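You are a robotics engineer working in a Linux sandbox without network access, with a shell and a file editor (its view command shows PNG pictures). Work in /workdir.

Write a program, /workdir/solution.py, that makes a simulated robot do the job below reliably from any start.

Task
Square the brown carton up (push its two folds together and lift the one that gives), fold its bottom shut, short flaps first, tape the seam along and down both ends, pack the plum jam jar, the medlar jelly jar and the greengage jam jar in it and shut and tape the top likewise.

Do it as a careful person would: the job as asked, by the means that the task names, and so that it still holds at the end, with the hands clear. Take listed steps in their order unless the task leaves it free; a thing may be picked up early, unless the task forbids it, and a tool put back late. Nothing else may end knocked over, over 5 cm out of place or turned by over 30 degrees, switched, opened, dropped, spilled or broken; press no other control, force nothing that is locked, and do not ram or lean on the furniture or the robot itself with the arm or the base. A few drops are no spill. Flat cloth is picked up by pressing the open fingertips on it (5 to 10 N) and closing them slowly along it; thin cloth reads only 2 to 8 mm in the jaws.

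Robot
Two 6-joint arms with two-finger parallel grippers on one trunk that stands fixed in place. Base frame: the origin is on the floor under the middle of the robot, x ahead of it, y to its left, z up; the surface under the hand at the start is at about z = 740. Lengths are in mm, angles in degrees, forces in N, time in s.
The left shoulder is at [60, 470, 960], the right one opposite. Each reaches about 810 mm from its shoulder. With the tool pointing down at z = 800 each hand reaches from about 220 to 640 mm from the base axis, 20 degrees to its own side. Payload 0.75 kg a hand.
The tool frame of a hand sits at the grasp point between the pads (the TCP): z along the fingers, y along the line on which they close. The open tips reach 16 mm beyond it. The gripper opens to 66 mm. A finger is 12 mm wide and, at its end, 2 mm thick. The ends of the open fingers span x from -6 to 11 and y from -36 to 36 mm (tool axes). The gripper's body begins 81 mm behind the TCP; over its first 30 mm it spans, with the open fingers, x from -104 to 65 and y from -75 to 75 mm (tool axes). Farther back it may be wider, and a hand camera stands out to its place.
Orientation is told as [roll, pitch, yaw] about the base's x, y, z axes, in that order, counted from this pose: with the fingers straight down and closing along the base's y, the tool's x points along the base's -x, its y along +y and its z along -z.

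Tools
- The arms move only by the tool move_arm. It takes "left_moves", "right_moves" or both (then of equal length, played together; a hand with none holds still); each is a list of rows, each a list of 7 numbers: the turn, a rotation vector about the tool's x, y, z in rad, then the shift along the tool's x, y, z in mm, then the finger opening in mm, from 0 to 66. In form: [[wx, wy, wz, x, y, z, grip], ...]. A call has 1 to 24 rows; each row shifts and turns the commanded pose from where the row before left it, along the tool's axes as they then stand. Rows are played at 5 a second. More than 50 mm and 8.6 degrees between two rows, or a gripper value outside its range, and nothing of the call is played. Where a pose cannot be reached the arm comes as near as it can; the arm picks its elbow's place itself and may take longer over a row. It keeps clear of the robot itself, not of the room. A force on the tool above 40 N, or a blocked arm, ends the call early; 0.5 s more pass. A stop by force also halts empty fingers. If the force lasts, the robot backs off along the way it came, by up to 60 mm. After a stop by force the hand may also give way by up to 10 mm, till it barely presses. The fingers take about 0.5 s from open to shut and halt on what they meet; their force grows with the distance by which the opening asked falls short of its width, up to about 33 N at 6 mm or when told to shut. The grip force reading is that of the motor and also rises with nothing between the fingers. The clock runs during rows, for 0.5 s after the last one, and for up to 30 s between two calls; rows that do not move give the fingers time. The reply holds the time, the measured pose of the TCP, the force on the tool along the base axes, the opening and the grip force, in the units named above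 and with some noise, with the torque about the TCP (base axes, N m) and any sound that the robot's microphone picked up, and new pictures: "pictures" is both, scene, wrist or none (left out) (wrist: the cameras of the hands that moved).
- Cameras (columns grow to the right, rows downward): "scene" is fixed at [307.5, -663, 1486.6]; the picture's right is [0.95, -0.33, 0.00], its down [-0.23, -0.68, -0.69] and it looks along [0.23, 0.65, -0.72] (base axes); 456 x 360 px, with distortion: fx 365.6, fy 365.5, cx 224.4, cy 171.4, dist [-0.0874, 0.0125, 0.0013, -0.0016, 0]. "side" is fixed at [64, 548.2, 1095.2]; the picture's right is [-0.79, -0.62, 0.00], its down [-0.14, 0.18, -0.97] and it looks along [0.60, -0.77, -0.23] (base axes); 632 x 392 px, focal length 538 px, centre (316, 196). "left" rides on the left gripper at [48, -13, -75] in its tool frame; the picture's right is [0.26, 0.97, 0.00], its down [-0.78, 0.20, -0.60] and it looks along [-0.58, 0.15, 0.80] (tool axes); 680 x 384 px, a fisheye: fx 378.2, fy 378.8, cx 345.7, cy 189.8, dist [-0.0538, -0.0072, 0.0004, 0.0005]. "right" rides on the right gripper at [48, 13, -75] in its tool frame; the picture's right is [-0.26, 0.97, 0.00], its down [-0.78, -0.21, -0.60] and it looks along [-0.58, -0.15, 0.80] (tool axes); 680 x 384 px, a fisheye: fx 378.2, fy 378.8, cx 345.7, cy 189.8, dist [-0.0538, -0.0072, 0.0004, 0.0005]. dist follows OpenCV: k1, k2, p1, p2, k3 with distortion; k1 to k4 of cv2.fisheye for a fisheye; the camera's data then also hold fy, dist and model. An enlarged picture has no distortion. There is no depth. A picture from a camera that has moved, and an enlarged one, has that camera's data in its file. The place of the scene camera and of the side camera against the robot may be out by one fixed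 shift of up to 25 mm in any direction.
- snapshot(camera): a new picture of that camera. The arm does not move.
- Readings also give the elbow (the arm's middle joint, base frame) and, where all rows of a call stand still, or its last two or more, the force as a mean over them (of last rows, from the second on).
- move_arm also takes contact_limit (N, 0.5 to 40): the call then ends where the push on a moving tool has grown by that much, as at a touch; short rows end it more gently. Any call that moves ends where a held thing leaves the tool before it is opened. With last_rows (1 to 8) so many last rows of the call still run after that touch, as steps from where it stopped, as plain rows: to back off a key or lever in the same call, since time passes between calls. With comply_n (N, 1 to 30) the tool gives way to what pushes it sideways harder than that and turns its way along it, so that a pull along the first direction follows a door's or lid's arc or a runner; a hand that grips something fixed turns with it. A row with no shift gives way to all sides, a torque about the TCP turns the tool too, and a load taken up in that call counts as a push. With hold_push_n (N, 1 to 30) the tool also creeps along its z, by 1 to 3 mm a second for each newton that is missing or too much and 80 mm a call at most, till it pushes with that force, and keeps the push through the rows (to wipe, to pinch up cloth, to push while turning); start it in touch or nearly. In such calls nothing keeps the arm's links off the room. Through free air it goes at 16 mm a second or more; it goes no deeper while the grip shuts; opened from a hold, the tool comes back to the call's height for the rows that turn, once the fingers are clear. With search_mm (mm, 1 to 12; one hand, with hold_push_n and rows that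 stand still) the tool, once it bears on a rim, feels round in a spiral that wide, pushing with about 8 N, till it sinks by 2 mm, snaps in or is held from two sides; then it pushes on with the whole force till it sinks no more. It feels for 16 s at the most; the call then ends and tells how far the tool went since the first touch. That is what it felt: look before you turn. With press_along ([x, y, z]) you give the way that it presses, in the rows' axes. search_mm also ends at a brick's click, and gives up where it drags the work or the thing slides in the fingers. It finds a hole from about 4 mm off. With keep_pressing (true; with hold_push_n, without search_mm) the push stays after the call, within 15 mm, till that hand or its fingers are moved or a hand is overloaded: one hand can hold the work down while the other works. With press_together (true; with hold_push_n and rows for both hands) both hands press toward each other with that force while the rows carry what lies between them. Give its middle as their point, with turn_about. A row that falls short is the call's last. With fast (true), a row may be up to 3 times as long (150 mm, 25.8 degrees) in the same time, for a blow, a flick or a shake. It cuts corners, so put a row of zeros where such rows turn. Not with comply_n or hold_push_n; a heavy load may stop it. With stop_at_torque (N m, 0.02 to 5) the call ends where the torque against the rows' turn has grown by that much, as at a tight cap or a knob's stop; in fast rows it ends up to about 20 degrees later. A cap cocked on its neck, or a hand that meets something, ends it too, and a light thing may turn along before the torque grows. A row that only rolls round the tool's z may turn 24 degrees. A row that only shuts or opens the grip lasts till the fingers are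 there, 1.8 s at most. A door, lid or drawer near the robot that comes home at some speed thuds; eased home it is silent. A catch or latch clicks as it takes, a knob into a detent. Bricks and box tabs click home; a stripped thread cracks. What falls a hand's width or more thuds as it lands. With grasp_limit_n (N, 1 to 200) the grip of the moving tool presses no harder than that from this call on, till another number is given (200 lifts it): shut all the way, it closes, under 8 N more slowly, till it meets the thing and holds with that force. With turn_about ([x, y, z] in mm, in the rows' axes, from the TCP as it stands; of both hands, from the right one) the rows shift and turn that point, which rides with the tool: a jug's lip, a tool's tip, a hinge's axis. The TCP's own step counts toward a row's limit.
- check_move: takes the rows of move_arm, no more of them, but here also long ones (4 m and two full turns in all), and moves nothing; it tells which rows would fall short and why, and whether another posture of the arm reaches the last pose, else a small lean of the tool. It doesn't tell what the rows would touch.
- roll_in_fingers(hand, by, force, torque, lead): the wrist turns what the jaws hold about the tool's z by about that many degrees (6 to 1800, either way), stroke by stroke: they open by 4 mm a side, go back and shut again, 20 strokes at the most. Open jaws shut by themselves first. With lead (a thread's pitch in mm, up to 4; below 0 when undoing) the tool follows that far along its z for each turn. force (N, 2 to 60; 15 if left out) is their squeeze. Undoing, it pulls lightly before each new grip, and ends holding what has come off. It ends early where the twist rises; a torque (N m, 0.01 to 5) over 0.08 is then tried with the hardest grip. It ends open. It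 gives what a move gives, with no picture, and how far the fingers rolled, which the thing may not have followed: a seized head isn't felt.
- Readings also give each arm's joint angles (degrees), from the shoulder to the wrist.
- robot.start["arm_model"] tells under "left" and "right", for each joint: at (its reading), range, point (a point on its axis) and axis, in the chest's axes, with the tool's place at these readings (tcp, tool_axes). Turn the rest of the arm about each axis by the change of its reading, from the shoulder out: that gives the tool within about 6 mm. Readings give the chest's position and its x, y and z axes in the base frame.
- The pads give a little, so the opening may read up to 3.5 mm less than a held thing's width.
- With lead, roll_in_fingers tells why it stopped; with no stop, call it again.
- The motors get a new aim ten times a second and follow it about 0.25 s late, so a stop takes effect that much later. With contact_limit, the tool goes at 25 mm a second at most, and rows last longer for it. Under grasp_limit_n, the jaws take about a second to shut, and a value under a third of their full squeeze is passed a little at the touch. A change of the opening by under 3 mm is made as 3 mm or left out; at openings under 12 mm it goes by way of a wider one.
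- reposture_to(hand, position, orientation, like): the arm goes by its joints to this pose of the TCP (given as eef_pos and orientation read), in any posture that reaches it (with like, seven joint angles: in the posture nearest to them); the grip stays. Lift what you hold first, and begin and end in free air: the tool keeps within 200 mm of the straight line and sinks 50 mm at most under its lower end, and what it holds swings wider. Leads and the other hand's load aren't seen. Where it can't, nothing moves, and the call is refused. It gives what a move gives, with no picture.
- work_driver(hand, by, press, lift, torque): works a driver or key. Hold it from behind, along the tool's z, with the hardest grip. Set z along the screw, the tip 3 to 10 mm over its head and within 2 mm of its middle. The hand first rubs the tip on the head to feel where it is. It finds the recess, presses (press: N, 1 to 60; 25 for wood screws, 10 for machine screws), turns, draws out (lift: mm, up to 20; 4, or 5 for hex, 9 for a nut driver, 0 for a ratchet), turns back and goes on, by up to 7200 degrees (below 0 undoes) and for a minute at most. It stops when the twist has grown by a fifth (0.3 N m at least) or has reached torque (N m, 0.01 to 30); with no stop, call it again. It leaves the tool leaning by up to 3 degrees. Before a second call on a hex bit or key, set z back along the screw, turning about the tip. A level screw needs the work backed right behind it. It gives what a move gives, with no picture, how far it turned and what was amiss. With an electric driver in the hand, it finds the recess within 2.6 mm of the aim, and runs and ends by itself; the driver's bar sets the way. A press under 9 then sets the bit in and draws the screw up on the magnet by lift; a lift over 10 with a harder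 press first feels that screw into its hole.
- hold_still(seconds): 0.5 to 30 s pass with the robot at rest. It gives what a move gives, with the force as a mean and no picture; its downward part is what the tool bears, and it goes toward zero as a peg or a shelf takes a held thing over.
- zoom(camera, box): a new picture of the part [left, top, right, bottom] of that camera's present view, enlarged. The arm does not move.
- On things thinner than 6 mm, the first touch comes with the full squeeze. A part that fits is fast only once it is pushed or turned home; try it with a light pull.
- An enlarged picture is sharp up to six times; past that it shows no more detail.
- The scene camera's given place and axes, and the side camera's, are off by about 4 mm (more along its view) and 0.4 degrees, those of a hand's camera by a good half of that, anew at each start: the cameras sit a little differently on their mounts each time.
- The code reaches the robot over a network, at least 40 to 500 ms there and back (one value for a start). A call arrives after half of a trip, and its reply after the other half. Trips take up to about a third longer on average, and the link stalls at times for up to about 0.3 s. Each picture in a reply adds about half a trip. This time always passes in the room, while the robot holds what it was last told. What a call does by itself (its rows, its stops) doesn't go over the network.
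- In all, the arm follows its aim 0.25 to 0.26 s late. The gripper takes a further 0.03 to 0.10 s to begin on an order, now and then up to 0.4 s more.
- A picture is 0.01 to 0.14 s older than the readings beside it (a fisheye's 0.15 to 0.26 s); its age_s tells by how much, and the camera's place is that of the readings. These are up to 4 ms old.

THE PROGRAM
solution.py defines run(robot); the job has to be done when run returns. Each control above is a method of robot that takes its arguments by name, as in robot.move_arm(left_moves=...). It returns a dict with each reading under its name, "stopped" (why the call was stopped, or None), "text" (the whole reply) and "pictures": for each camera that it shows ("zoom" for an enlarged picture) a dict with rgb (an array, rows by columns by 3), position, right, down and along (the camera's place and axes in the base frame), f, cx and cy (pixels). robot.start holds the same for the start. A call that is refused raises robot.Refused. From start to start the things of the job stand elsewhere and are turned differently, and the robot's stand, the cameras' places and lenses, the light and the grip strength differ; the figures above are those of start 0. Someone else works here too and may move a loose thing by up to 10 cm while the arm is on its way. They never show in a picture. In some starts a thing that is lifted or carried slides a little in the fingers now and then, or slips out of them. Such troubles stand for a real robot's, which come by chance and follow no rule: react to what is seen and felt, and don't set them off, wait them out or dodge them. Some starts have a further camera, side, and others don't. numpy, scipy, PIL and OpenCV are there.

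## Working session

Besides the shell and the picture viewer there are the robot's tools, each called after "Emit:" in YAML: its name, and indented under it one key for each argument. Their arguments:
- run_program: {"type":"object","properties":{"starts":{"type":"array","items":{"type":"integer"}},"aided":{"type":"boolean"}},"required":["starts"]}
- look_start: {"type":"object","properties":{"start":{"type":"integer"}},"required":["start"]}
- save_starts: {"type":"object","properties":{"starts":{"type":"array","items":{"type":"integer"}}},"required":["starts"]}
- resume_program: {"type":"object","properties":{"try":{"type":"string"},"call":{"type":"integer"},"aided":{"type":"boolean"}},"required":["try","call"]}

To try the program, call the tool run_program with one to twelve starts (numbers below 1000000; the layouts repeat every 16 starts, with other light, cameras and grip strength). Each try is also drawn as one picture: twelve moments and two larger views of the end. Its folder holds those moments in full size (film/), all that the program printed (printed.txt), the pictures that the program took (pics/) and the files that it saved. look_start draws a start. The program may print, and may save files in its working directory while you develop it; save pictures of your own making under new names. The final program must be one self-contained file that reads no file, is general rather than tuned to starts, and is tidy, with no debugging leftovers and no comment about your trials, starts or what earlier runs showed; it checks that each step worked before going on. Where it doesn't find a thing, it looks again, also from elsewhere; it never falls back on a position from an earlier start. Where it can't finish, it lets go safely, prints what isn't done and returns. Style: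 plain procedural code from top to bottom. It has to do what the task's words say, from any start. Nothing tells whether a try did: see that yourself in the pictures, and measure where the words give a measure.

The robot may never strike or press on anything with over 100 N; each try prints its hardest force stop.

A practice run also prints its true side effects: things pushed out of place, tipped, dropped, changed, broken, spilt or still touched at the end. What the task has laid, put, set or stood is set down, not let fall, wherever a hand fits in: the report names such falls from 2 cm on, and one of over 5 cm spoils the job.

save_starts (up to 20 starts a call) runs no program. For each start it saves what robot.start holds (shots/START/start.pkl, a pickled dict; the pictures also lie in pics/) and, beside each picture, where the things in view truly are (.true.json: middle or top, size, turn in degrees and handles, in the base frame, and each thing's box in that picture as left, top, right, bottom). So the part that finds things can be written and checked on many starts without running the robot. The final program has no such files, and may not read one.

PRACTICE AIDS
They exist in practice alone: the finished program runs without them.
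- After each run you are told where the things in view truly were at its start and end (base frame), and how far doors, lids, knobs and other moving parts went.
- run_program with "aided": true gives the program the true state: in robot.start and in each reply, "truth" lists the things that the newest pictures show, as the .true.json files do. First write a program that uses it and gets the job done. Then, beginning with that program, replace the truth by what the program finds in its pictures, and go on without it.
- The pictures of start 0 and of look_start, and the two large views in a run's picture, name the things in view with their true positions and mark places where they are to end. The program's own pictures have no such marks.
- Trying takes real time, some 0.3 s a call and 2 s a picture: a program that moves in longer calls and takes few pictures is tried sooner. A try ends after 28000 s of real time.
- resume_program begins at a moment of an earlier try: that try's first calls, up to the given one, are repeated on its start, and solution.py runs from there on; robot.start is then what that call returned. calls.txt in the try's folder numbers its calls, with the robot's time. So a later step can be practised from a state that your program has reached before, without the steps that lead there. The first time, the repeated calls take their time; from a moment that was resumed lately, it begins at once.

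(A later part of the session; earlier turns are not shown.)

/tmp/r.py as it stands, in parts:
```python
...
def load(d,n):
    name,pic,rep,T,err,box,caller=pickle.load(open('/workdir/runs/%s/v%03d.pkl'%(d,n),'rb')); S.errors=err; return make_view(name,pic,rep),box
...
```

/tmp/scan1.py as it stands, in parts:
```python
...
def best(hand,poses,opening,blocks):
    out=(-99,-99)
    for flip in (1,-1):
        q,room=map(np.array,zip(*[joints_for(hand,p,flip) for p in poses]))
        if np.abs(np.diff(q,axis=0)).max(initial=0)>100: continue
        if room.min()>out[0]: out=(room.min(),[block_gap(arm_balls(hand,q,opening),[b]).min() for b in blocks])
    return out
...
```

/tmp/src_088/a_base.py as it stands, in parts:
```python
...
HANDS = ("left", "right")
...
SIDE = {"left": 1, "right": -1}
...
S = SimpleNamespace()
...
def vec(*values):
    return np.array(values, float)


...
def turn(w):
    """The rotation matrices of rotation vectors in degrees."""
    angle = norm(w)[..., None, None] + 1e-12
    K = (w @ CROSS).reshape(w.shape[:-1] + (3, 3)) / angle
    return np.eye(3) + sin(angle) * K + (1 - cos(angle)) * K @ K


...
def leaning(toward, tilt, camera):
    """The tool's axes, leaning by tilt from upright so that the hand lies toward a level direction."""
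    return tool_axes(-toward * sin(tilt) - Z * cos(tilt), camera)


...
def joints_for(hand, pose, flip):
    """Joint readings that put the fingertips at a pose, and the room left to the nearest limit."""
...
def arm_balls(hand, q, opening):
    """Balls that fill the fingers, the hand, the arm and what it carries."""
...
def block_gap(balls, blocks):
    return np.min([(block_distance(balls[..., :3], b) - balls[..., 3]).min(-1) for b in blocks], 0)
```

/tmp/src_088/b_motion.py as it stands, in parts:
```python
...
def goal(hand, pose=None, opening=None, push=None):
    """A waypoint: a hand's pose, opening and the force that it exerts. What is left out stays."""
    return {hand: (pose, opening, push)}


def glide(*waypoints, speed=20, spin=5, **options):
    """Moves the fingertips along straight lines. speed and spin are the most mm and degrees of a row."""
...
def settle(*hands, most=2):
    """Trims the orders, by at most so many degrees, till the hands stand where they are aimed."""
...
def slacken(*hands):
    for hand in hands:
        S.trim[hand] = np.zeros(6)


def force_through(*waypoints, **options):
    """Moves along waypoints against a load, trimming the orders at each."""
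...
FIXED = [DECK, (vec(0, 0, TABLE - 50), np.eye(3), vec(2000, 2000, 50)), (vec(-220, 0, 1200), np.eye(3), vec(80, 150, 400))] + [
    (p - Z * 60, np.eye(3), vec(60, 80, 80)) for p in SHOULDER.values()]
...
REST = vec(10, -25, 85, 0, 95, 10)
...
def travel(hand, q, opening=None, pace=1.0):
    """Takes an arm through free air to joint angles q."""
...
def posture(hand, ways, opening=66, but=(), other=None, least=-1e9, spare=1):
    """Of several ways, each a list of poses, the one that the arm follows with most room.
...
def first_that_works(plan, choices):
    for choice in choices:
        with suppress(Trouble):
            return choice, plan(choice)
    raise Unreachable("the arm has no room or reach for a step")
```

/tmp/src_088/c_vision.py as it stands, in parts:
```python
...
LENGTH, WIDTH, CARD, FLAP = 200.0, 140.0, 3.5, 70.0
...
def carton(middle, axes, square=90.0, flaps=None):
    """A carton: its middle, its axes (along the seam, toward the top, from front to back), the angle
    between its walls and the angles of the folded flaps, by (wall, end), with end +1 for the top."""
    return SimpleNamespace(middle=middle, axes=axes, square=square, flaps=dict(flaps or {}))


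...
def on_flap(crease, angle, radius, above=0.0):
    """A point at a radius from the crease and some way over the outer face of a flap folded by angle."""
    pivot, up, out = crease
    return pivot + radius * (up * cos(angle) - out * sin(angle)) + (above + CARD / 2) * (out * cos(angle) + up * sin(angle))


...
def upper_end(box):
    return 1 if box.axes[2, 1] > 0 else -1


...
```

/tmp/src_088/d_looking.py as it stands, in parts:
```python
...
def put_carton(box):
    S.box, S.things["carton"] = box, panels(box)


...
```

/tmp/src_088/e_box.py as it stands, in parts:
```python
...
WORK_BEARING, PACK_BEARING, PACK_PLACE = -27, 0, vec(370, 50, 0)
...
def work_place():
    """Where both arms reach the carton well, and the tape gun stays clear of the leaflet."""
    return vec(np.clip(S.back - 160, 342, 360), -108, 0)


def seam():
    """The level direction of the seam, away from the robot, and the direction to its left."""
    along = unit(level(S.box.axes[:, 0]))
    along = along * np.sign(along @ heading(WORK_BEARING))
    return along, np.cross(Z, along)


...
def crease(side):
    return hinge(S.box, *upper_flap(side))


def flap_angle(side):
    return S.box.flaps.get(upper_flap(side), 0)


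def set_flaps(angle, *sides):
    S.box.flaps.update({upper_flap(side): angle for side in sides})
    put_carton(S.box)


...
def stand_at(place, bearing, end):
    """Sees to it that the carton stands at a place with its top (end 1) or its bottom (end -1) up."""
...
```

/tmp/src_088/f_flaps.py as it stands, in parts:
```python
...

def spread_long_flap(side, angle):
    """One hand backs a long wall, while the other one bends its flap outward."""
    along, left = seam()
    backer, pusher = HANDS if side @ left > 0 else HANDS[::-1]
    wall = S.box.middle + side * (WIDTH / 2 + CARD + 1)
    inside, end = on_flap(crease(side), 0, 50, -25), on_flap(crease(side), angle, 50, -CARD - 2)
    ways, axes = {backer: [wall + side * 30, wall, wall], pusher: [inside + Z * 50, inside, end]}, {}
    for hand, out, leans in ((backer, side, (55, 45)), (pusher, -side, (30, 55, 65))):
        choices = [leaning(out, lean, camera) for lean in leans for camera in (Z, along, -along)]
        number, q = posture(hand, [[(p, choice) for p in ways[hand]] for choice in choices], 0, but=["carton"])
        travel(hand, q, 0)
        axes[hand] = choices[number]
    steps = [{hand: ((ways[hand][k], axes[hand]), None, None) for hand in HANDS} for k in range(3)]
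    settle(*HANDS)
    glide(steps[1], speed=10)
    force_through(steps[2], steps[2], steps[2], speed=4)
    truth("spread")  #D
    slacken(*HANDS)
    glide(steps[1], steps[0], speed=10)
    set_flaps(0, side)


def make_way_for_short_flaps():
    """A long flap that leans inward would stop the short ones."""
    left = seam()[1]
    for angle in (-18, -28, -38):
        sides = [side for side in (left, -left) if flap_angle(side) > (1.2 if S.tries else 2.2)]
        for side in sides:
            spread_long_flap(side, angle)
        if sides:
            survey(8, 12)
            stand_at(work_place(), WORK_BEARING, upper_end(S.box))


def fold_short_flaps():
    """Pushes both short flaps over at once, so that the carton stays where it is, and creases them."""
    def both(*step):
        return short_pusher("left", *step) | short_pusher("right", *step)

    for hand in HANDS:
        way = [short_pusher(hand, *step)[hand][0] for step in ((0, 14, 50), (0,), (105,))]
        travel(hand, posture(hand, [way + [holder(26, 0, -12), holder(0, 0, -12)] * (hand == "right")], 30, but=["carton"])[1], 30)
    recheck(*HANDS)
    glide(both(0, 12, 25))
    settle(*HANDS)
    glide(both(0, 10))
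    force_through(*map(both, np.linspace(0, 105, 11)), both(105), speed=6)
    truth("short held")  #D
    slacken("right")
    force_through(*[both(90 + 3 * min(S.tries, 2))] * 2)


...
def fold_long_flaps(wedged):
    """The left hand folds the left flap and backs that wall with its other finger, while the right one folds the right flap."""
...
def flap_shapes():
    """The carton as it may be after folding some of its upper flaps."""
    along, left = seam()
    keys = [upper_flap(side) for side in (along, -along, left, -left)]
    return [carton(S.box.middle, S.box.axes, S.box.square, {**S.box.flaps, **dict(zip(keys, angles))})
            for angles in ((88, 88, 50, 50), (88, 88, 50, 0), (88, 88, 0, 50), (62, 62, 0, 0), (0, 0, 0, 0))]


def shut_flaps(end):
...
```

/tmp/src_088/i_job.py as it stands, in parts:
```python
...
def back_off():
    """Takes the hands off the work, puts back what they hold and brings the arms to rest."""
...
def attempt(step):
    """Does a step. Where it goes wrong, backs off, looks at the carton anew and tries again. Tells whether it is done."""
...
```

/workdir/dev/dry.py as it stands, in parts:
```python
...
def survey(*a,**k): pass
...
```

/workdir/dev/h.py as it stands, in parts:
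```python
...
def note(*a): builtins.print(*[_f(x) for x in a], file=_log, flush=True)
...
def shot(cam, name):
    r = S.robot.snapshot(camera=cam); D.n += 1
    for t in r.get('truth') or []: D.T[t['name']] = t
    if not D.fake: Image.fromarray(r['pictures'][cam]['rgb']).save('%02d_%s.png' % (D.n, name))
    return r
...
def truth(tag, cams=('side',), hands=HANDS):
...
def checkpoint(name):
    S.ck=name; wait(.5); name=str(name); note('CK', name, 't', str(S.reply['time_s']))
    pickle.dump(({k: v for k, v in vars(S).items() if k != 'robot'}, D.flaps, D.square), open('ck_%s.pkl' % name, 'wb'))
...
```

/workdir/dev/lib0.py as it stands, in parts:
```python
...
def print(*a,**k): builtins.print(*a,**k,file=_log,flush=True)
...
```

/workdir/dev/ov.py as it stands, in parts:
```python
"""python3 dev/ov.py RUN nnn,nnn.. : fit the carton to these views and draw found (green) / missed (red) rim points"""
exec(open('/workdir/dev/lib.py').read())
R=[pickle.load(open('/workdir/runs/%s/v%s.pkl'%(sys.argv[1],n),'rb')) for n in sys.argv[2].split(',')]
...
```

View /workdir/v/a.png

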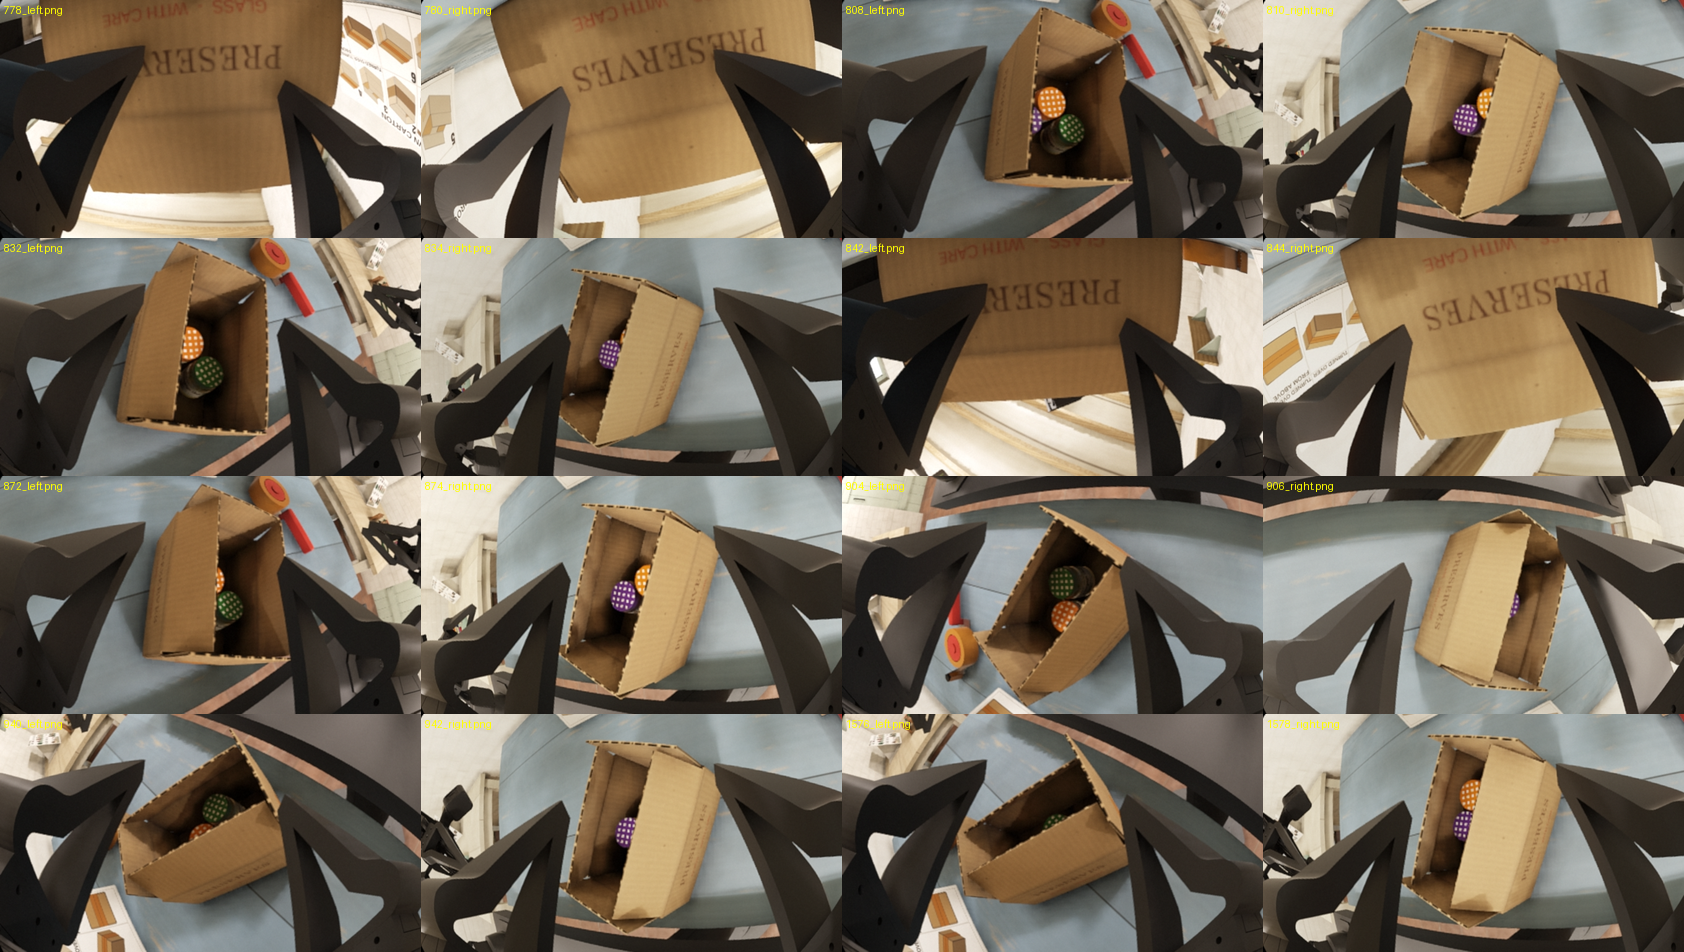

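```bash
cd /workdir; grep -n "^def crease" -B1 -A32 src/e_box.py src/d_*.py src/c_*.py | cut -d- -f3- | head -70; grep -n "^def panels" -A8 src/c_vision.py; ls runs/082_start*/ck_9.pkl runs/08[01]*/ck* ; cat > /tmp/t3.py <<'EOF'
exec(open('/workdir/dev/lib.py').read())
for ck in ('082_start201/ck_9','082_start201/ck_5'):
  s=pickle.load(open('/workdir/runs/%s.pkl'%ck,'rb'))[0]; vars(S).update(s)
  b=S.box; 
  if ck[-1]=='9':
    R=turn(Z*(WORK_BEARING-PACK_BEARING)); put_carton(carton(vec(372,-100,b.middle[2]),R@b.axes,b.square,b.flaps))
  print(ck,S.box.middle,seam())
  along,left=seam()
  for side in (left,-left):
    S.aim={h:REST for h in HANDS}; angle=-18
    backer, pusher = HANDS if side @ left > 0 else HANDS[::-1]
    wall = S.box.middle + side * (WIDTH / 2 + CARD + 1)
    inside, end = on_flap(crease(side), 0, 50, -25), on_flap(crease(side), angle, 50, -CARD - 2)
    ways, axes = {backer: [wall + side * 30, wall, wall], pusher: [inside + Z * 50, inside, end]}, {}
    for hand, out, leans in ((backer, side, (55, 45)), (pusher, -side, (30, 55, 65))):
        choices = [leaning(out, lean, camera) for lean in leans for camera in (Z, along, -along)]
        number, q = posture(hand, [[(p, choice) for p in ways[hand]] for choice in choices], 0, but=["carton"])
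        S.aim[hand]=q; S.opening[hand]=0
        print(' side',round(side@left),hand,'choice',number)
        for k,c in enumerate(choices):
            r=[]
            for p in ways[hand]:
                q,room=max((joints_for(hand,(p,c),f) for f in (1,-1)),key=lambda t:t[1]); B=arm_balls(hand,q,0)[18:]
                r.append((round(room),round(float(block_gap(B,S.things['carton']))),round(float(block_gap(B,FIXED)))))
            print('     ',k,r)
EOF
python3 /tmp/t3.py
```

```text
src/e_box.py:25:def crease(side):
    return hinge(S.box, *upper_flap(side))


def flap_angle(side):
    return S.box.flaps.get(upper_flap(side), 0)


def set_flaps(angle, *sides):
    S.box.flaps.update({upper_flap(side): angle for side in sides})
    put_carton(S.box)


def lead_by_flap(place, bearing):
    """Takes the open carton by an upright long flap and leads it to a place."""
    box, (along, left) = S.box, seam()
    spot = on_flap(crease(-left), flap_angle(-left), 48, -CARD / 2)
    swing, start = wrap(bearing - azimuth(along)), level(box.middle)

    def pose(axes, share, height):
        W = turn(Z * swing * share)
        return start + (place - start) * share + W @ (spot - start) + Z * height, W @ axes

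    choices = [tool_axes(-Z, camera) for camera in (along, -along)]
    number, q = posture("right", [[pose(axes, 0, 60)] + [pose(axes, t, 0) for t in (0, .5, 1)] for axes in choices], 36, but=["carton"])
    axes = choices[number]
    travel("right", q, 36)
    recheck("right")
    go("right", pose(axes, 0, 30))
    settle("right")
    go("right", pose(axes, 0, 0), speed=10)
    take_hold("right", "carton")
    go("right", *[pose(axes, t, 5) for t in np.linspace(0, 1, 7)], speed=10, spin=3)
38:def panels(box):
39-    """The walls and flaps as blocks."""
40-    blocks = []
41-    for wall in WALLS:
42-        middle, along, out, half, height = wall_frame(box, wall)
43-        blocks.append((middle, np.column_stack([along, box.axes[:, 1], out]), vec(half, height, CARD / 2)))
44-        for end in (1, -1):
45-            pivot, up, _ = hinge(box, wall, end)
46-            angle = box.flaps.get((wall, end), 0)
runs/080_start6/ck_held.pkl
runs/081_start23/ck_shut.pkl
runs/082_start139/ck_9.pkl
runs/082_start15/ck_9.pkl
runs/082_start201/ck_9.pkl
runs/082_start205/ck_9.pkl
runs/082_start207/ck_9.pkl
runs/082_start209/ck_9.pkl
runs/082_start210/ck_9.pkl
runs/082_start212/ck_9.pkl
runs/082_start6/ck_9.pkl
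082_start201/ck_9 [ 372.  -100.   789.7] (array([ 0.9, -0.5,  0. ]), array([ 0.5,  0.9, -0. ]))
 side 1 left choice 5
      0 [(12, 66, 26), (11, 36, 26), (11, 36, 26)]
      1 [(13, 65, 42), (12, 35, 42), (12, 35, 42)]
      2 [(12, 65, 42), (11, 35, 42), (11, 35, 42)]
      3 [(15, 48, 45), (13, 18, 41), (13, 18, 41)]
      4 [(15, 46, 45), (14, 16, 41), (14, 16, 41)]
      5 [(14, 46, 44), (13, 16, 41), (13, 16, 41)]
 side 1 right choice 2
      0 [(16, 76, 95), (19, 28, 89), (16, 24, 80)]
      1 [(38, 73, 95), (29, 25, 89), (33, 46, 79)]
      2 [(38, 73, 95), (30, 25, 89), (33, 46, 79)]
      3 [(11, 23, 101), (14, -2, 93), (11, -24, 86)]
      4 [(10, 23, 101), (14, -23, 93), (11, 13, 86)]
      5 [(11, 23, 101), (14, -23, 93), (11, 13, 85)]
      6 [(22, 9, 99), (26, -6, 89), (25, -26, 82)]
      7 [(21, 2, 100), (28, -24, 89), (25, 5, 82)]
      8 [(21, 2, 99), (28, -24, 89), (25, 8, 82)]
 side -1 right choice 0
      0 [(27, 64, 24), (25, 34, 26), (25, 34, 26)]
      1 [(30, 63, 0), (35, 33, 4), (35, 33, 4)]
      2 [(30, 63, 42), (35, 33, 42), (35, 33, 42)]
      3 [(28, 46, 27), (24, 16, 41), (24, 16, 41)]
      4 [(27, 44, 19), (24, 14, 24), (24, 14, 24)]
      5 [(27, 44, 55), (24, 14, 63), (24, 14, 63)]
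 side -1 left choice 7
      0 [(-37, 73, 35), (-26, 31, 33), (-44, 16, 34)]
      1 [(-37, 62, 35), (-26, 17, 33), (-43, 23, 34)]
      2 [(-41, 61, 35), (-30, 16, 33), (-47, 22, 34)]
      3 [(11, 25, 35), (9, -1, 34), (-3, -22, 33)]
      4 [(12, 23, 35), (10, -25, 34), (-1, 11, 33)]
      5 [(6, 23, 34), (8, -25, 34), (-6, 9, 33)]
      6 [(13, 11, 37), (9, -5, 35), (3, -25, 32)]
      7 [(14, 2, 37), (10, -24, 35), (5, 8, 32)]
      8 [(12, 2, 36), (9, -24, 34), (2, 4, 32)]
082_start201/ck_5 [ 364.  -112.   857.9] (array([ 0.9, -0.4, -0. ]), array([ 0.4,  0.9, -0. ]))
 side 1 left choice 5
      0 [(21, 64, 51), (19, 34, 47), (19, 34, 47)]
      1 [(21, 64, 51), (20, 34, 47), (20, 34, 47)]
      2 [(20, 64, 50), (19, 34, 46), (19, 34, 46)]
      3 [(22, 47, 50), (20, 17, 46), (20, 17, 46)]
      4 [(23, 44, 51), (21, 14, 47), (21, 14, 47)]
      5 [(22, 44, 50), (20, 14, 46), (20, 14, 46)]
 side 1 right choice 2
      0 [(17, 76, 102), (19, 29, 99), (17, 24, 91)]
      1 [(49, 73, 102), (40, 25, 99), (43, 45, 91)]
      2 [(49, 73, 101), (40, 25, 99), (43, 45, 90)]
      3 [(17, 24, 109), (14, -1, 105), (12, -23, 99)]
      4 [(17, 23, 109), (13, -24, 105), (12, 11, 99)]
      5 [(17, 23, 109), (14, -24, 105), (13, 11, 99)]
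      6 [(17, 10, 109), (22, -5, 104), (19, -25, 98)]
      7 [(17, 2, 109), (21, -25, 104), (19, 10, 98)]
      8 [(17, 2, 109), (22, -25, 104), (19, 5, 98)]
 side -1 right choice 0
      0 [(27, 64, 30), (31, 34, 42), (31, 34, 42)]
      1 [(27, 64, 61), (31, 34, 68), (31, 34, 68)]
      2 [(27, 64, 64), (31, 34, 76), (31, 34, 76)]
      3 [(19, 47, 48), (17, 17, 58), (17, 17, 58)]
      4 [(19, 44, 74), (16, 14, 84), (16, 14, 84)]
      5 [(19, 44, 77), (17, 14, 87), (17, 14, 87)]
 side -1 left choice 7
      0 [(-56, 67, 39), (-40, 30, 36), (-58, 10, 37)]
      1 [(-56, 52, 39), (-40, 10, 36), (-58, 12, 37)]
      2 [(-60, 50, 39), (-44, 9, 36), (-62, 10, 37)]
      3 [(-5, 24, 35), (12, -2, 36), (-8, -21, 33)]
      4 [(-4, 22, 35), (14, -23, 37), (-7, 9, 33)]
      5 [(-8, 20, 35), (9, -23, 35), (-12, 7, 33)]
      6 [(16, 10, 40), (16, -6, 39), (9, -26, 34)]
      7 [(17, 2, 41), (17, -24, 40), (10, 4, 34)]
      8 [(13, 2, 39), (15, -24, 38), (7, 9, 33)]
```

```bash
cd /workdir; sed -n 1,24p src/e_box.py; cat > /tmp/t3.py <<'EOF'
exec(open('/workdir/dev/lib.py').read())
for ck in ('082_start201/ck_9','082_start201/ck_5'):
  s=pickle.load(open('/workdir/runs/%s.pkl'%ck,'rb'))[0]; vars(S).update(s)
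  b=S.box; R=turn(Z*(WORK_BEARING-PACK_BEARING)*(ck[-1]=='9'))
  put_carton(carton(vec(376,-115,b.middle[2]),R@b.axes,b.square,dict(b.flaps)))
  along,left=seam(); print(ck)
  for side,hand in ((-left,'left'),(left,'right')):
    set_flaps(0,left,-left); line=crease(side); set_flaps(-90,side)
    for s in ((0,-30,-50) if hand=='left' else (0,)):
      inside=on_flap(line,0,70,0)-side*22-Z*14+along*s
      way=[inside+Z*40,inside]+[on_flap(line,a,56,-CARD-2)+along*s for a in (-18,-30,-42)]
      for lean in ((36,42,48) if hand=='left' else (30,)):
        out=[]
        for name,camera in (('up',Z),('down',-Z),('al',along)):
          c=leaning(-side,lean,camera); best=None
          for f in (1,-1):
            qs=[joints_for(hand,(p,c),f) for p in way]; r=[round(x[1]) for x in qs]
            g=[round(float(block_gap(arm_balls(hand,x[0],0),S.things['carton']))) for x in qs]
            if best is None or min(r)>min(best[0]): best=r,g
          out.append('%s r%s g%s'%(name,*best))
        print('  ',hand,s,lean,' | '.join(out).replace(',',''))
EOF
python3 /tmp/t3.py
```

```text
# ---------------------------------------------------------------- the standing carton

WORK_BEARING, PACK_BEARING, PACK_PLACE = -27, 0, vec(370, 50, 0)
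HALF_HEIGHT = 48 + CARD / 2


def work_place():
    """Where both arms reach the carton well, and the tape gun stays clear of the leaflet."""
    return vec(np.clip(S.back - 160, 342, 360), -108, 0)


def seam():
    """The level direction of the seam, away from the robot, and the direction to its left."""
    along = unit(level(S.box.axes[:, 0]))
    along = along * np.sign(along @ heading(WORK_BEARING))
    return along, np.cross(Z, along)


def upper_flap(side):
    return max(WALLS, key=lambda wall: wall_frame(S.box, wall)[2] @ side), upper_end(S.box)


082_start201/ck_9
   left 0 36 up r[-40 -32 -48 -53 -58] g[57 26 8 1 -6] | down r[-43 -35 -51 -56 -60] g[48 13 25 30 28] | al r[-39 -31 -48 -53 -57] g[48 11 16 19 21]
   left 0 42 up r[-29 -22 -38 -42 -47] g[46 18 -4 -12 -19] | down r[-32 -24 -40 -45 -49] g[41 6 24 30 30] | al r[-28 -21 -37 -41 -46] g[39 2 11 15 20]
   left 0 48 up r[-19 -13 -28 -33 -37] g[34 12 -14 -23 -27] | down r[-21 -15 -30 -35 -39] g[33 0 24 31 26] | al r[-18 -12 -27 -32 -36] g[30 -8 7 14 21]
   left -30 36 up r[-15 -6 -23 -28 -33] g[57 22 9 4 -1] | down r[-17 -9 -26 -31 -36] g[56 22 31 25 20] | al r[-14 -5 -22 -28 -32] g[54 18 28 26 20]
   left -30 42 up r[-3 9 -12 -17 -21] g[45 12 -5 -9 -12] | down r[-6 6 -14 -19 -24] g[49 15 36 34 28] | al r[-2 10 -11 -16 -21] g[45 7 23 28 29]
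   left -30 48 up r[13 13 -2 -7 -11] g[32 8 -20 -21 -14] | down r[10 12 -4 -9 -13] g[39 6 36 34 27] | al r[14 11 1 -6 -10] g[33 -6 19 27 33]
   left -50 36 up r[6 14 -7 -12 -17] g[55 22 12 8 5] | down r[1 13 -9 -15 -19] g[55 26 26 20 14] | al r[7 15 -6 -11 -16] g[54 19 27 21 14]
   left -50 42 up r[18 17 9 2 -5] g[45 13 -3 -4 -4] | down r[17 17 7 -3 -7] g[50 15 31 28 23] | al r[19 15 10 3 -4] g[46 7 28 27 23]
   left -50 48 up r[21 19 13 10 7] g[32 8 -20 -18 -9] | down r[20 18 12 10 6] g[39 6 28 27 25] | al r[21 19 14 11 8] g[33 -6 19 26 24]
   right 0 30 up r[19 21 18 18 17] g[72 33 30 29 29] | down r[37 31 34 34 34] g[73 37 51 47 40] | al r[37 30 33 34 34] g[70 32 50 48 41]
082_start201/ck_5
   left 0 36 up r[-52 -40 -56 -60 -64] g[47 26 4 -4 -13] | down r[-55 -42 -59 -63 -67] g[39 6 17 17 13] | al r[-51 -39 -55 -60 -64] g[39 5 8 10 14]
   left 0 42 up r[-39 -28 -43 -48 -51] g[44 19 -5 -15 -25] | down r[-42 -30 -46 -51 -54] g[34 0 18 24 22] | al r[-38 -27 -43 -47 -51] g[33 -2 4 9 15]
   left 0 48 up r[-27 -17 -32 -36 -40] g[34 14 -13 -21 -29] | down r[-30 -19 -34 -39 -42] g[27 -4 20 25 18] | al r[-26 -16 -31 -35 -39] g[25 -11 3 11 18]
   left -30 36 up r[-27 -15 -32 -36 -40] g[45 22 5 -1 -8] | down r[-30 -17 -35 -39 -43] g[42 17 18 12 6] | al r[-27 -14 -31 -36 -40] g[46 13 20 15 12]
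   left -30 42 up r[-14 -2 -19 -23 -27] g[44 12 -8 -14 -18] | down r[-17 -5 -21 -26 -30] g[43 12 23 18 13] | al r[-14 -1 -18 -23 -26] g[40 6 18 23 19]
   left -30 48 up r[-2 15 -7 -11 -15] g[32 8 -21 -24 -17] | down r[-4 12 -9 -14 -17] g[37 5 30 26 23] | al r[0 15 -6 -10 -14] g[33 -7 16 23 27]
   left -50 36 up r[-11 5 -16 -21 -25] g[43 21 8 3 -1] | down r[-14 -1 -19 -24 -28] g[41 25 14 9 4] | al r[-11 6 -15 -20 -24] g[43 18 16 11 6]
   left -50 42 up r[6 19 -2 -7 -11] g[44 12 -4 -8 -9] | down r[0 17 -5 -10 -14] g[49 14 20 14 8] | al r[7 20 -2 -7 -11] g[45 6 25 20 15]
   left -50 48 up r[19 24 15 10 5] g[32 8 -20 -19 -9] | down r[17 23 13 7 -1] g[38 5 17 17 17] | al r[20 15 16 11 6] g[33 -7 19 19 19]
   right 0 30 up r[19 21 18 17 17] g[72 33 30 29 29] | down r[50 43 45 46 45] g[73 37 51 47 40] | al r[49 42 45 45 45] g[70 32 50 48 41]
```

```bash
cd /workdir; cat > /tmp/t4.py <<'EOF'
exec(open('/workdir/dev/lib.py').read())
for ck in ('082_start201/ck_9','082_start201/ck_5'):
 for x in (335,372):
  s=pickle.load(open('/workdir/runs/%s.pkl'%ck,'rb'))[0]; vars(S).update(s)
  b=S.box; R=turn(Z*(WORK_BEARING-PACK_BEARING)*(ck[-1]=='9'))
  put_carton(carton(vec(x,-110,b.middle[2]),R@b.axes,b.square,dict(b.flaps)))
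  along,left=seam(); print(ck,x)
  for side,hand,s in ((-left,'right',-50),(left,'left',0)):
    set_flaps(0,left,-left); set_flaps(-45,side)
    wall=S.box.middle+side*(WIDTH/2+CARD+1)+along*s
    for lean in (55,65,75):
        out=[]
        for name,camera in (('up',Z),('down',-Z),('al',along),('-al',-along)):
          c=leaning(side,lean,camera); best=None
          for f in (1,-1):
            qs=[joints_for(hand,(p,c),f) for p in (wall+side*30,wall)]; r=round(min(x[1] for x in qs))
            B=np.vstack([arm_balls(hand,x[0],0)[[*range(3,9),*range(12,40)]] for x in qs])
            if best is None or r>best[0]: best=r,round(float(block_gap(B,S.things['carton']))),round(float(block_gap(B,FIXED)))
          out.append('%s r%s c%s f%s'%(name,*best))
        print('  ',hand,lean,' | '.join(out))
EOF
python3 /tmp/t4.py; grep -n "^def stand_at" -A32 src/e_box.py; grep -n "^def survey" -A28 src/d_looking.py
```

```text
082_start201/ck_9 335
   right 55 up r3 c-14 f-47 | down r20 c13 f-22 | al r20 c-11 f-27 | -al r20 c-11 f-23
   right 65 up r3 c4 f-30 | down r19 c17 f-22 | al r19 c2 f-27 | -al r19 c2 f-24
   right 75 up r4 c20 f-43 | down r6 c20 f-40 | al r5 c20 f-44 | -al r6 c20 f-41
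   left 55 up r15 c-14 f26 | down r16 c13 f42 | al r16 c-11 f42 | -al r15 c-11 f42
   left 65 up r12 c4 f-2 | down r12 c17 f28 | al r13 c2 f22 | -al r12 c2 f22
   left 75 up r7 c20 f-29 | down r8 c20 f10 | al r8 c20 f1 | -al r7 c20 f1
082_start201/ck_9 372
   right 55 up r12 c-14 f-18 | down r25 c13 f-4 | al r24 c-11 f-1 | -al r25 c-11 f10
   right 65 up r12 c4 f-23 | down r23 c17 f-20 | al r23 c2 f-21 | -al r24 c2 f-3
   right 75 up r13 c20 f-30 | down r14 c20 f-29 | al r13 c20 f-44 | -al r14 c20 f-24
   left 55 up r10 c-14 f26 | down r10 c13 f40 | al r10 c-11 f41 | -al r9 c-11 f40
   left 65 up r6 c4 f-2 | down r7 c17 f28 | al r7 c2 f22 | -al r6 c2 f22
   left 75 up r2 c20 f-29 | down r2 c20 f10 | al r3 c20 f1 | -al r1 c20 f1
082_start201/ck_5 335
   right 55 up r11 c-14 f1 | down r19 c13 f22 | al r19 c-11 f18 | -al r19 c-11 f18
   right 65 up r8 c4 f-27 | down r15 c17 f3 | al r15 c2 f-3 | -al r15 c2 f-3
   right 75 up r7 c20 f-48 | down r14 c20 f-15 | al r14 c20 f-23 | -al r14 c20 f-19
   left 55 up r24 c-14 f51 | down r24 c13 f51 | al r24 c-11 f51 | -al r24 c-11 f50
   left 65 up r21 c5 f49 | down r22 c17 f49 | al r22 c2 f50 | -al r21 c2 f49
   left 75 up r17 c20 f39 | down r18 c20 f47 | al r18 c20 f47 | -al r17 c20 f46
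082_start201/ck_5 372
   right 55 up r24 c-14 f4 | down r24 c13 f34 | al r24 c-11 f31 | -al r24 c-11 f34
   right 65 up r18 c4 f-14 | down r20 c17 f22 | al r20 c2 f18 | -al r20 c2 f21
   right 75 up r16 c20 f-11 | down r19 c20 f19 | al r19 c20 f14 | -al r19 c20 f18
   left 55 up r18 c-14 f46 | down r18 c13 f46 | al r19 c-11 f47 | -al r18 c-11 f46
   left 65 up r16 c5 f46 | down r16 c17 f46 | al r16 c2 f46 | -al r15 c2 f45
   left 75 up r12 c20 f39 | down r13 c20 f45 | al r13 c20 f45 | -al r12 c20 f44
115:def stand_at(place, bearing, end):
116-    """Sees to it that the carton stands at a place with its top (end 1) or its bottom (end -1) up."""
117-    for k in range(6):
118-        tube = max(S.box.flaps.values(), default=0) < 35
119-        if not standing(S.box) and tube:
120-            square_up()
121-            upend()
122-        elif not standing(S.box):
123-            break
124-        elif upper_end(S.box) != end:
125-            try:
126-                carry_box(place, bearing, True)
127-            except Unreachable:
128-                carry_box(work_place(), WORK_BEARING / 2)
129-        elif max(norm(level(S.box.middle - place)), 2 * abs(wrap(bearing - azimuth(seam()[0])))) < 15 - 3 * min(S.tries, 2) + 2 * k:
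130-            return
131-        else:
132-            (lead_by_flap if tube else carry_box)(place, bearing)
133-    raise Trouble("the carton does not stand as it should")
71:def survey(doubt=8, flap_doubt=6):
72-    """Looks at the carton with both hands and brings its model up to date. S.maybe lists shapes that it may have instead."""
73-    views, first = [], S.box
74-
75-    def fit(shape, doubt):
76-        upper = [(wall, upper_end(shape)) for wall in WALLS if standing(shape)]
77-        return fit_carton(views, shape, doubt, {key: flap_doubt for key in upper if shape.flaps.get(key) != 90})
78-
79-    def sought(shape):
80-        yaw = azimuth(shape.axes[:, 0])
81-        place, found, _ = search(views, carton_marks(shape), shape.middle, 160, yaw + np.arange(-40, 41, 4), 5)
82-        return carton(place + Z * shape.middle[2], turn(Z * (found - yaw)) @ shape.axes, shape.square, shape.flaps)
83-
84-    for bearing, elevation, distance, enough in ((100, 55, 330, .8), (140, 62, 430, .78), (120, 72, 470, .7))[not standing(first):]:
85-        for hand in HANDS:
86-            face(hand, first.middle + Z * 40 * standing(first), SIDE[hand] * bearing, elevation, distance)
87-        views += [look(hand) for hand in HANDS]
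88-        box, share = fit(first, doubt)
89-        for shape in (first, *S.maybe):
90-            if share < .9:
91-                box, share = max((box, share), fit(sought(shape), 14), key=lambda found: found[1])
92-        note("survey", share, *show(box))  #D
93-        if share > enough:
94-            S.maybe = []
95-            put_carton(box)
96-            truth("  is", (), ())  #D
97-            return
98-    raise Trouble("the carton does not look as it should")
99-
```

```bash
cd /workdir; grep -n "^LENGTH\|^FLAP\|FLAP" src/c_vision.py | head -4; grep -n "^def on_flap" -A6 src/*.py; python3 - <<'EOF'
s=open('src/f_flaps.py').read()
a=s.index('def spread_long_flap('); b=s.index('def fold_short_flaps(')
new='''def spread_long_flap(side, angle):
    """One hand backs a long wall, while the other one reaches under its flap and bends it outward."""
    along, left = seam()
    backer, pusher = HANDS if side @ left > 0 else HANDS[::-1]
    wall, line = S.box.middle + side * (WIDTH / 2 + CARD + 1), crease(side)
    inside = on_flap(line, flap_angle(side), FLAP, 0) - side * 22 - Z * 14
    arc = [on_flap(line, a, 56, -CARD - 2) for a in np.linspace(flap_angle(side), angle, 4)]
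    places, ways = {backer: [wall + side * 30] + [wall] * 5, pusher: [inside + Z * 40, inside] + arc}, {}
    for hand, out, leans in ((backer, Y * SIDE[backer], (58, 50)), (pusher, -side, (30, 42, 48, 54))):
        choices = [[(p - along * 50, leaning(out, lean, -Z)) for p in places[hand]] for lean in leans]
        ways[hand], (_, q) = first_that_works(lambda way: posture(hand, [way], 0, but=["carton"], least=0, spare=3), choices)
        travel(hand, q, 0)
    steps = [goal(backer, a) | goal(pusher, b) for a, b in zip(ways[backer], ways[pusher])]
    settle(*HANDS)
    glide(*steps[1:3], speed=10)
    force_through(*steps[3:], steps[-1], steps[-1], speed=4)
    truth("spread")  #D
    slacken(*HANDS)
    glide(steps[1], steps[0], speed=10)
    set_flaps(0, side)


def make_way_for_short_flaps():
    """A long flap that leans inward would stop the short ones."""
    left = seam()[1]
    for angle in (-16, -26, -36):
        sides = [side for side in (left, -left) if flap_angle(side) > (1.2 if S.tries else 2.2)]
        for side in sides:
            spread_long_flap(side, max(angle - flap_angle(side), -42))
        if sides:
            survey(8, 12)
            stand_at(work_place(), WORK_BEARING, upper_end(S.box))


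'''
open('src/f_flaps.py','w').write(s[:a]+new+s[b:])
EOF
cat > dev/x35.py <<'EOF'
def experiment():
    end=1 if S.ck==9 else -1
    stand_at(work_place(),WORK_BEARING,end); checkpoint('w')
    along,left=seam()
    for side in (left,-left):
        spread_long_flap(side,-19); shot('scene','spread'); survey(8,12)
    stand_at(work_place(),WORK_BEARING,end)
    S.maybe=flap_shapes()
    try: fold_long_flaps(False)
    except Trouble as e: note('TROUBLE',str(e)); back_off()
    set_flaps(0,along,-along); survey(8,12); shot('scene','wrong'); checkpoint('x')
    note('RESULT',attempt(lambda: shut_flaps(end))); shot('scene','end')
EOF
python3 dev/mk.py yt,x35 runs/082_start201/ck_9.pkl; cat dev/dry.py | head -40
```

```text
4:LENGTH, WIDTH, CARD, FLAP = 200.0, 140.0, 3.5, 70.0
48:            blocks.append((pivot + way * FLAP / 2, np.column_stack([along, way, np.cross(along, way)]),
49:                           vec(half - 3.8, FLAP / 2, CARD / 2)))
src/c_vision.py:32:def on_flap(crease, angle, radius, above=0.0):
src/c_vision.py-33-    """A point at a radius from the crease and some way over the outer face of a flap folded by angle."""
src/c_vision.py-34-    pivot, up, out = crease
src/c_vision.py-35-    return pivot + radius * (up * cos(angle) - out * sin(angle)) + (above + CARD / 2) * (out * cos(angle) + up * sin(angle))
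src/c_vision.py-36-
src/c_vision.py-37-
src/c_vision.py-38-def panels(box):
resume 082_start201 ['685']
"""python3 dev/dry.py RUNDIR : dry run of dev/zf.py after find_things on the saved views of a 063 run"""
import sys,os,pickle,subprocess
subprocess.run('python3 dev/mk.py yt,zf',shell=True,cwd='/workdir')
src=open('/workdir/dev/fake.py').read(); d=sys.argv[1]
raw=pickle.load(open('/workdir/runs/%s/raw.pkl'%d,'rb')); pickle.dump((0,raw[0][2]) and ({},raw[0][2]),open('/tmp/ck0.pkl','wb')); sys.argv[1]='/tmp/ck0.pkl'
exec(src[:src.index("run(Fake())")])
_ex=experiment
def overview(b): return [make_view(*x[:3]) for x in raw[:4]]
def calibration_views(t,c): return [make_view(*x[:3]) for x in raw[4:]]
def survey(*a,**k): pass
def locate_jar(h,n,*a): return True
def recheck(*h): pass
def follow(h): pass
def look_for_packed_jars(): pass
def fit_gun(v,p,y,*a): return S.gun,1
def locate_gun(): S.gun_home=S.gun_home or S.gun
def touch_down0(): pass
def take_hold(h,t,*a): S.held[h]=t
def width(h): return 50
def touch_down(*hs): return {h:aimed(h)[0][2]-2 for h in hs}
def tape_shows(h,p,b,e): [face(h,p.mean(0),x,e,250) for x in b]; return True
def experiment():
    global sight_flat_carton
    find_things(); sight_flat_carton=lambda n:0; _ex()
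run(Fake()); print(open('log.txt').read())
```

```bash
cd /workdir; sed -n 98,217p src/c_vision.py; sed -n 244,259p src/c_vision.py; grep -n "^def solids" -A26 src/c_vision.py; grep -n "gun_marks" src/*.py
```

```text
# The leaflet leans back from its origin, the middle of its lower edge, along its x.
LEAFLET_SLOPE, LEAFLET_WIDTH, LEAFLET_LENGTH = vec(.45, 0, .893), 420.0, 297.0


def solids(pose, parts):
    return [(*pose, points, tone) for points, tone in parts]


# ---------------------------------------------------------------- cameras

def project(camera, points):
    c = (points - camera.position) @ camera.axes
    k = camera.dist
    if camera.fisheye:
        r = norm(c[..., :2]) + 1e-9
        t = np.minimum(np.arctan2(r, c[..., 2]), 1.6)
        x, y = np.moveaxis(c[..., :2], -1, 0) * t * (1 + t**2 * (k[0] + t**2 * (k[1] + t**2 * (k[2] + t**2 * k[3])))) / r
    else:
        x, y = np.clip(np.moveaxis(c[..., :2], -1, 0) / np.maximum(c[..., 2], 1), -1.5, 1.5)
        r2 = x * x + y * y
        s = 1 + r2 * (k[0] + r2 * (k[1] + r2 * k[4]))
        x, y = x * s + 2 * k[2] * x * y + k[3] * (r2 + 2 * x * x), y * s + k[2] * (r2 + 2 * y * y) + 2 * k[3] * x * y
    return np.stack([x, y], -1) * camera.focal + camera.centre


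def nudged(camera, d):
    return SimpleNamespace(**{**vars(camera), "position": camera.position + d[:3], "axes": turn(d[3:6]) @ camera.axes})


def placed(view, errors=None):
    """A hand camera's view, put where the arm's errors say that it was."""
    errors = S.errors[view.hand] if errors is None else errors
    p, R = true_pose(view.hand, view.joints[view.hand], errors)
    return SimpleNamespace(**{**vars(view), "position": p + R @ (view.mount[0] + errors[2, :3]),
                              "axes": R @ turn(errors[2, 3:]) @ view.mount[1], "errors": errors})


def ramp(v, low, high):
    return np.clip((v - low) / (high - low), 0, 1)


def thousandths(image):
    """The compact form in which a view keeps its measures; sample reads it."""
    return np.round(np.clip(image, -30, 30) * 1000).astype(np.int16)


def make_view(name, picture, reply):
    """A picture with its camera, its colour measures and the part that the robot itself does not hide."""
    view = SimpleNamespace(
        hand=name if name in HANDS else None, rgb=picture["rgb"], position=np.array(picture["position"]),
        axes=np.column_stack([picture[k] for k in ("right", "down", "along")]),
        focal=vec(picture["f"], picture.get("fy", picture["f"])), centre=vec(picture["cx"], picture["cy"]),
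        dist=picture.get("dist", np.zeros(5)), fisheye=picture.get("model") == "fisheye",
        joints={h: read_joints(reply, h) for h in HANDS})
    if view.hand:
        tcp, R = read_pose(reply, name)
        view.mount = (R.T @ (view.position - tcp) - TCP_TO_TIP, R.T @ view.axes)
        view = placed(view)
    smooth = cv2.GaussianBlur(view.rgb.astype(np.float32), (0, 0), .8) + 4
    red, yellow = np.log(smooth[..., 0] / smooth[..., 1]), np.log(smooth[..., 1] / smooth[..., 2])
    light = np.log(smooth.mean(2) + 10)
    bluish = (red + yellow < -.03) & (red < -.02) & (yellow < .12) & (smooth[..., 2] > 85)
    table = np.median(np.vstack([np.stack([red, yellow, light], -1)[bluish], (-.1, -.04, 5.3)]), 0)
    view.light, view.warmth = thousandths(light), thousandths(red + yellow)
    glow, washed = red + yellow - (255 - smooth[..., 0]) * .003, 1 + ramp(smooth[..., 0], 205, 260)  # Bright colours come out paler.
    burnt = ramp(smooth, 246, 256)  # What a channel has lost where it is at its top is guessed from the others.
    yellow = yellow * (1 + .6 * burnt[..., 1])
    red, yellow = np.maximum(red, red + (.55 * yellow - red) * burnt[..., 0]) - table[0], yellow - table[1]
    warm, other = ramp(red, 0, .1) * ramp(yellow - .55 * red, 0, .12), ramp(np.hypot(red, .8 * yellow), .07, .18)
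    tones = {"brown": warm * ramp(red + yellow, .27, .47), "orange": warm * ramp(glow, .5, .72),
             "red": ramp((red - yellow) * washed, .2, .8) * ramp(yellow, -.3, -.1), "other": other,
             "white": ramp(red + yellow + light - table[2], .05, .3) * ramp(-red - yellow, -.4, -.28),
             "green": ramp(-red, .02, .15) * ramp(yellow, .18, .34), "purple": ramp(red, .12, .28) * ramp(-yellow, .05, .2)}
    tones["ochre"] = (yellow - .7 * red) / .15  # Its steps tell card from other warm colours, in any light.
    tones["tape"] = (tones["brown"] + tones["orange"]) / 2
    tones["chequered"] = ramp(cv2.blur(np.abs(light - cv2.blur(light, (9, 9))), (11, 11)), .03, .07)
    for tone in (*JARS.values(), "other"):
        tones[tone] = cv2.morphologyEx(tones[tone], cv2.MORPH_CLOSE, LID_CHECK)
    view.tones = {tone: thousandths(image) for tone, image in tones.items()}
    hidden = np.zeros(red.shape, np.uint8)
    for hand in HANDS:
        balls = arm_balls(hand, view.joints[hand], reply[hand + "_gripper_width"])
        n = len(FINGER_BALLS)
        groups = [balls[:n], balls[n:2 * n]] + ([] if hand == name else list(balls[2 * n:, None]))
        for group in groups:
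            points = (group[:, None, :3] + SPOKES * (group[:, None, 3:] + (3 if hand == name else 14))).reshape(-1, 3)
            points = points[unit(points - view.position) @ view.axes[:, 2] > .1]
            if len(points):
                cv2.fillConvexPoly(hidden, cv2.convexHull(project(view, points).astype(np.int32)), 1)
    view.clear = thousandths(1.0 - hidden)
    return view


def sample(image, uv):
    uv = np.atleast_3d(uv.astype(np.float32)) if uv.ndim == 3 else uv[None].astype(np.float32)
    return cv2.remap(image, uv[..., 0], uv[..., 1], cv2.INTER_LINEAR).squeeze() / np.float32(1000)


# ---------------------------------------------------------------- searching the table

def ring(middle, radius, count=10):
    return np.array([middle + heading(360 * k / count) * radius for k in range(count)])


def row(start, end, count=6):
    return np.linspace(start, end, count)


def rectangle(a, b):
    return np.vstack([row(vec(-a, s * b, 0), vec(a, s * b, 0), 9) for s in (1, -1)] + [
        row(vec(s * a, -b, 0), vec(s * a, b, 0), 7) for s in (1, -1)])


# What a thing looks like from above: a tone, a height, whether it shows or not, and points in the thing's frame.
LEAFLET_MARKS = [("white", 740, -1, row(vec(-12, -200, 0), vec(-12, 200, 0), 20)),
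                 ("white", 750, 1, row(vec(5, -200, 0), vec(5, 200, 0), 20)),
                 ("white", 770, 1, np.array([(15, v, 0) for v in (-203, 203)])),
                 ("white", 770, -1, np.array([(15, v, 0) for v in (-222, 222)]))]


    reach = np.array([np.abs((middle - box.middle) @ axes) + np.abs(axes.T @ own) @ half for middle, own, half in panels(box)])
    half, top = reach.max(0)[:2], box.middle[2] + reach[::3, 2].max()
    return [("brown", z, sign, rectangle(*half - 15 * sign)) for z in (TABLE + 8, top - 3) for sign in (1, -1)]


def shows(views, tone, points):
    """From 1 where the views show a tone at the points to -1 where they do not; 0 where none sees them."""
    total, weight = 0, .15
    for view in views:
        uv = project(view, points)
        seen = sample(view.clear, uv) * (first_hit(view.position, points, [DECK], -12) > 1)
        seen = seen * np.minimum(500 / norm(points - view.position), 1) ** 4
        total, weight = total + seen * (2 * sample(view.tones[tone], uv) - 1), weight + seen
    return total / weight


102:def solids(pose, parts):
103-    return [(*pose, points, tone) for points, tone in parts]
104-
105-
106-# ---------------------------------------------------------------- cameras
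107-
108-def project(camera, points):
109-    c = (points - camera.position) @ camera.axes
110-    k = camera.dist
111-    if camera.fisheye:
112-        r = norm(c[..., :2]) + 1e-9
113-        t = np.minimum(np.arctan2(r, c[..., 2]), 1.6)
114-        x, y = np.moveaxis(c[..., :2], -1, 0) * t * (1 + t**2 * (k[0] + t**2 * (k[1] + t**2 * (k[2] + t**2 * k[3])))) / r
115-    else:
116-        x, y = np.clip(np.moveaxis(c[..., :2], -1, 0) / np.maximum(c[..., 2], 1), -1.5, 1.5)
117-        r2 = x * x + y * y
118-        s = 1 + r2 * (k[0] + r2 * (k[1] + r2 * k[4]))
119-        x, y = x * s + 2 * k[2] * x * y + k[3] * (r2 + 2 * x * x), y * s + k[2] * (r2 + 2 * y * y) + 2 * k[3] * x * y
120-    return np.stack([x, y], -1) * camera.focal + camera.centre
121-
122-
123-def nudged(camera, d):
124-    return SimpleNamespace(**{**vars(camera), "position": camera.position + d[:3], "axes": turn(d[3:6]) @ camera.axes})
125-
126-
127-def placed(view, errors=None):
128-    """A hand camera's view, put where the arm's errors say that it was."""
src/c_vision.py:218:def gun_marks(side):
src/d_start.py:78:    gun = search(views, gun_marks(1), vec(440, -480, 0), 260, range(0, 360, 4))
src/h_tape.py:126:        place, yaw, score = search(views, gun_marks(side), target, reach, range(0, 360, 4))
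```

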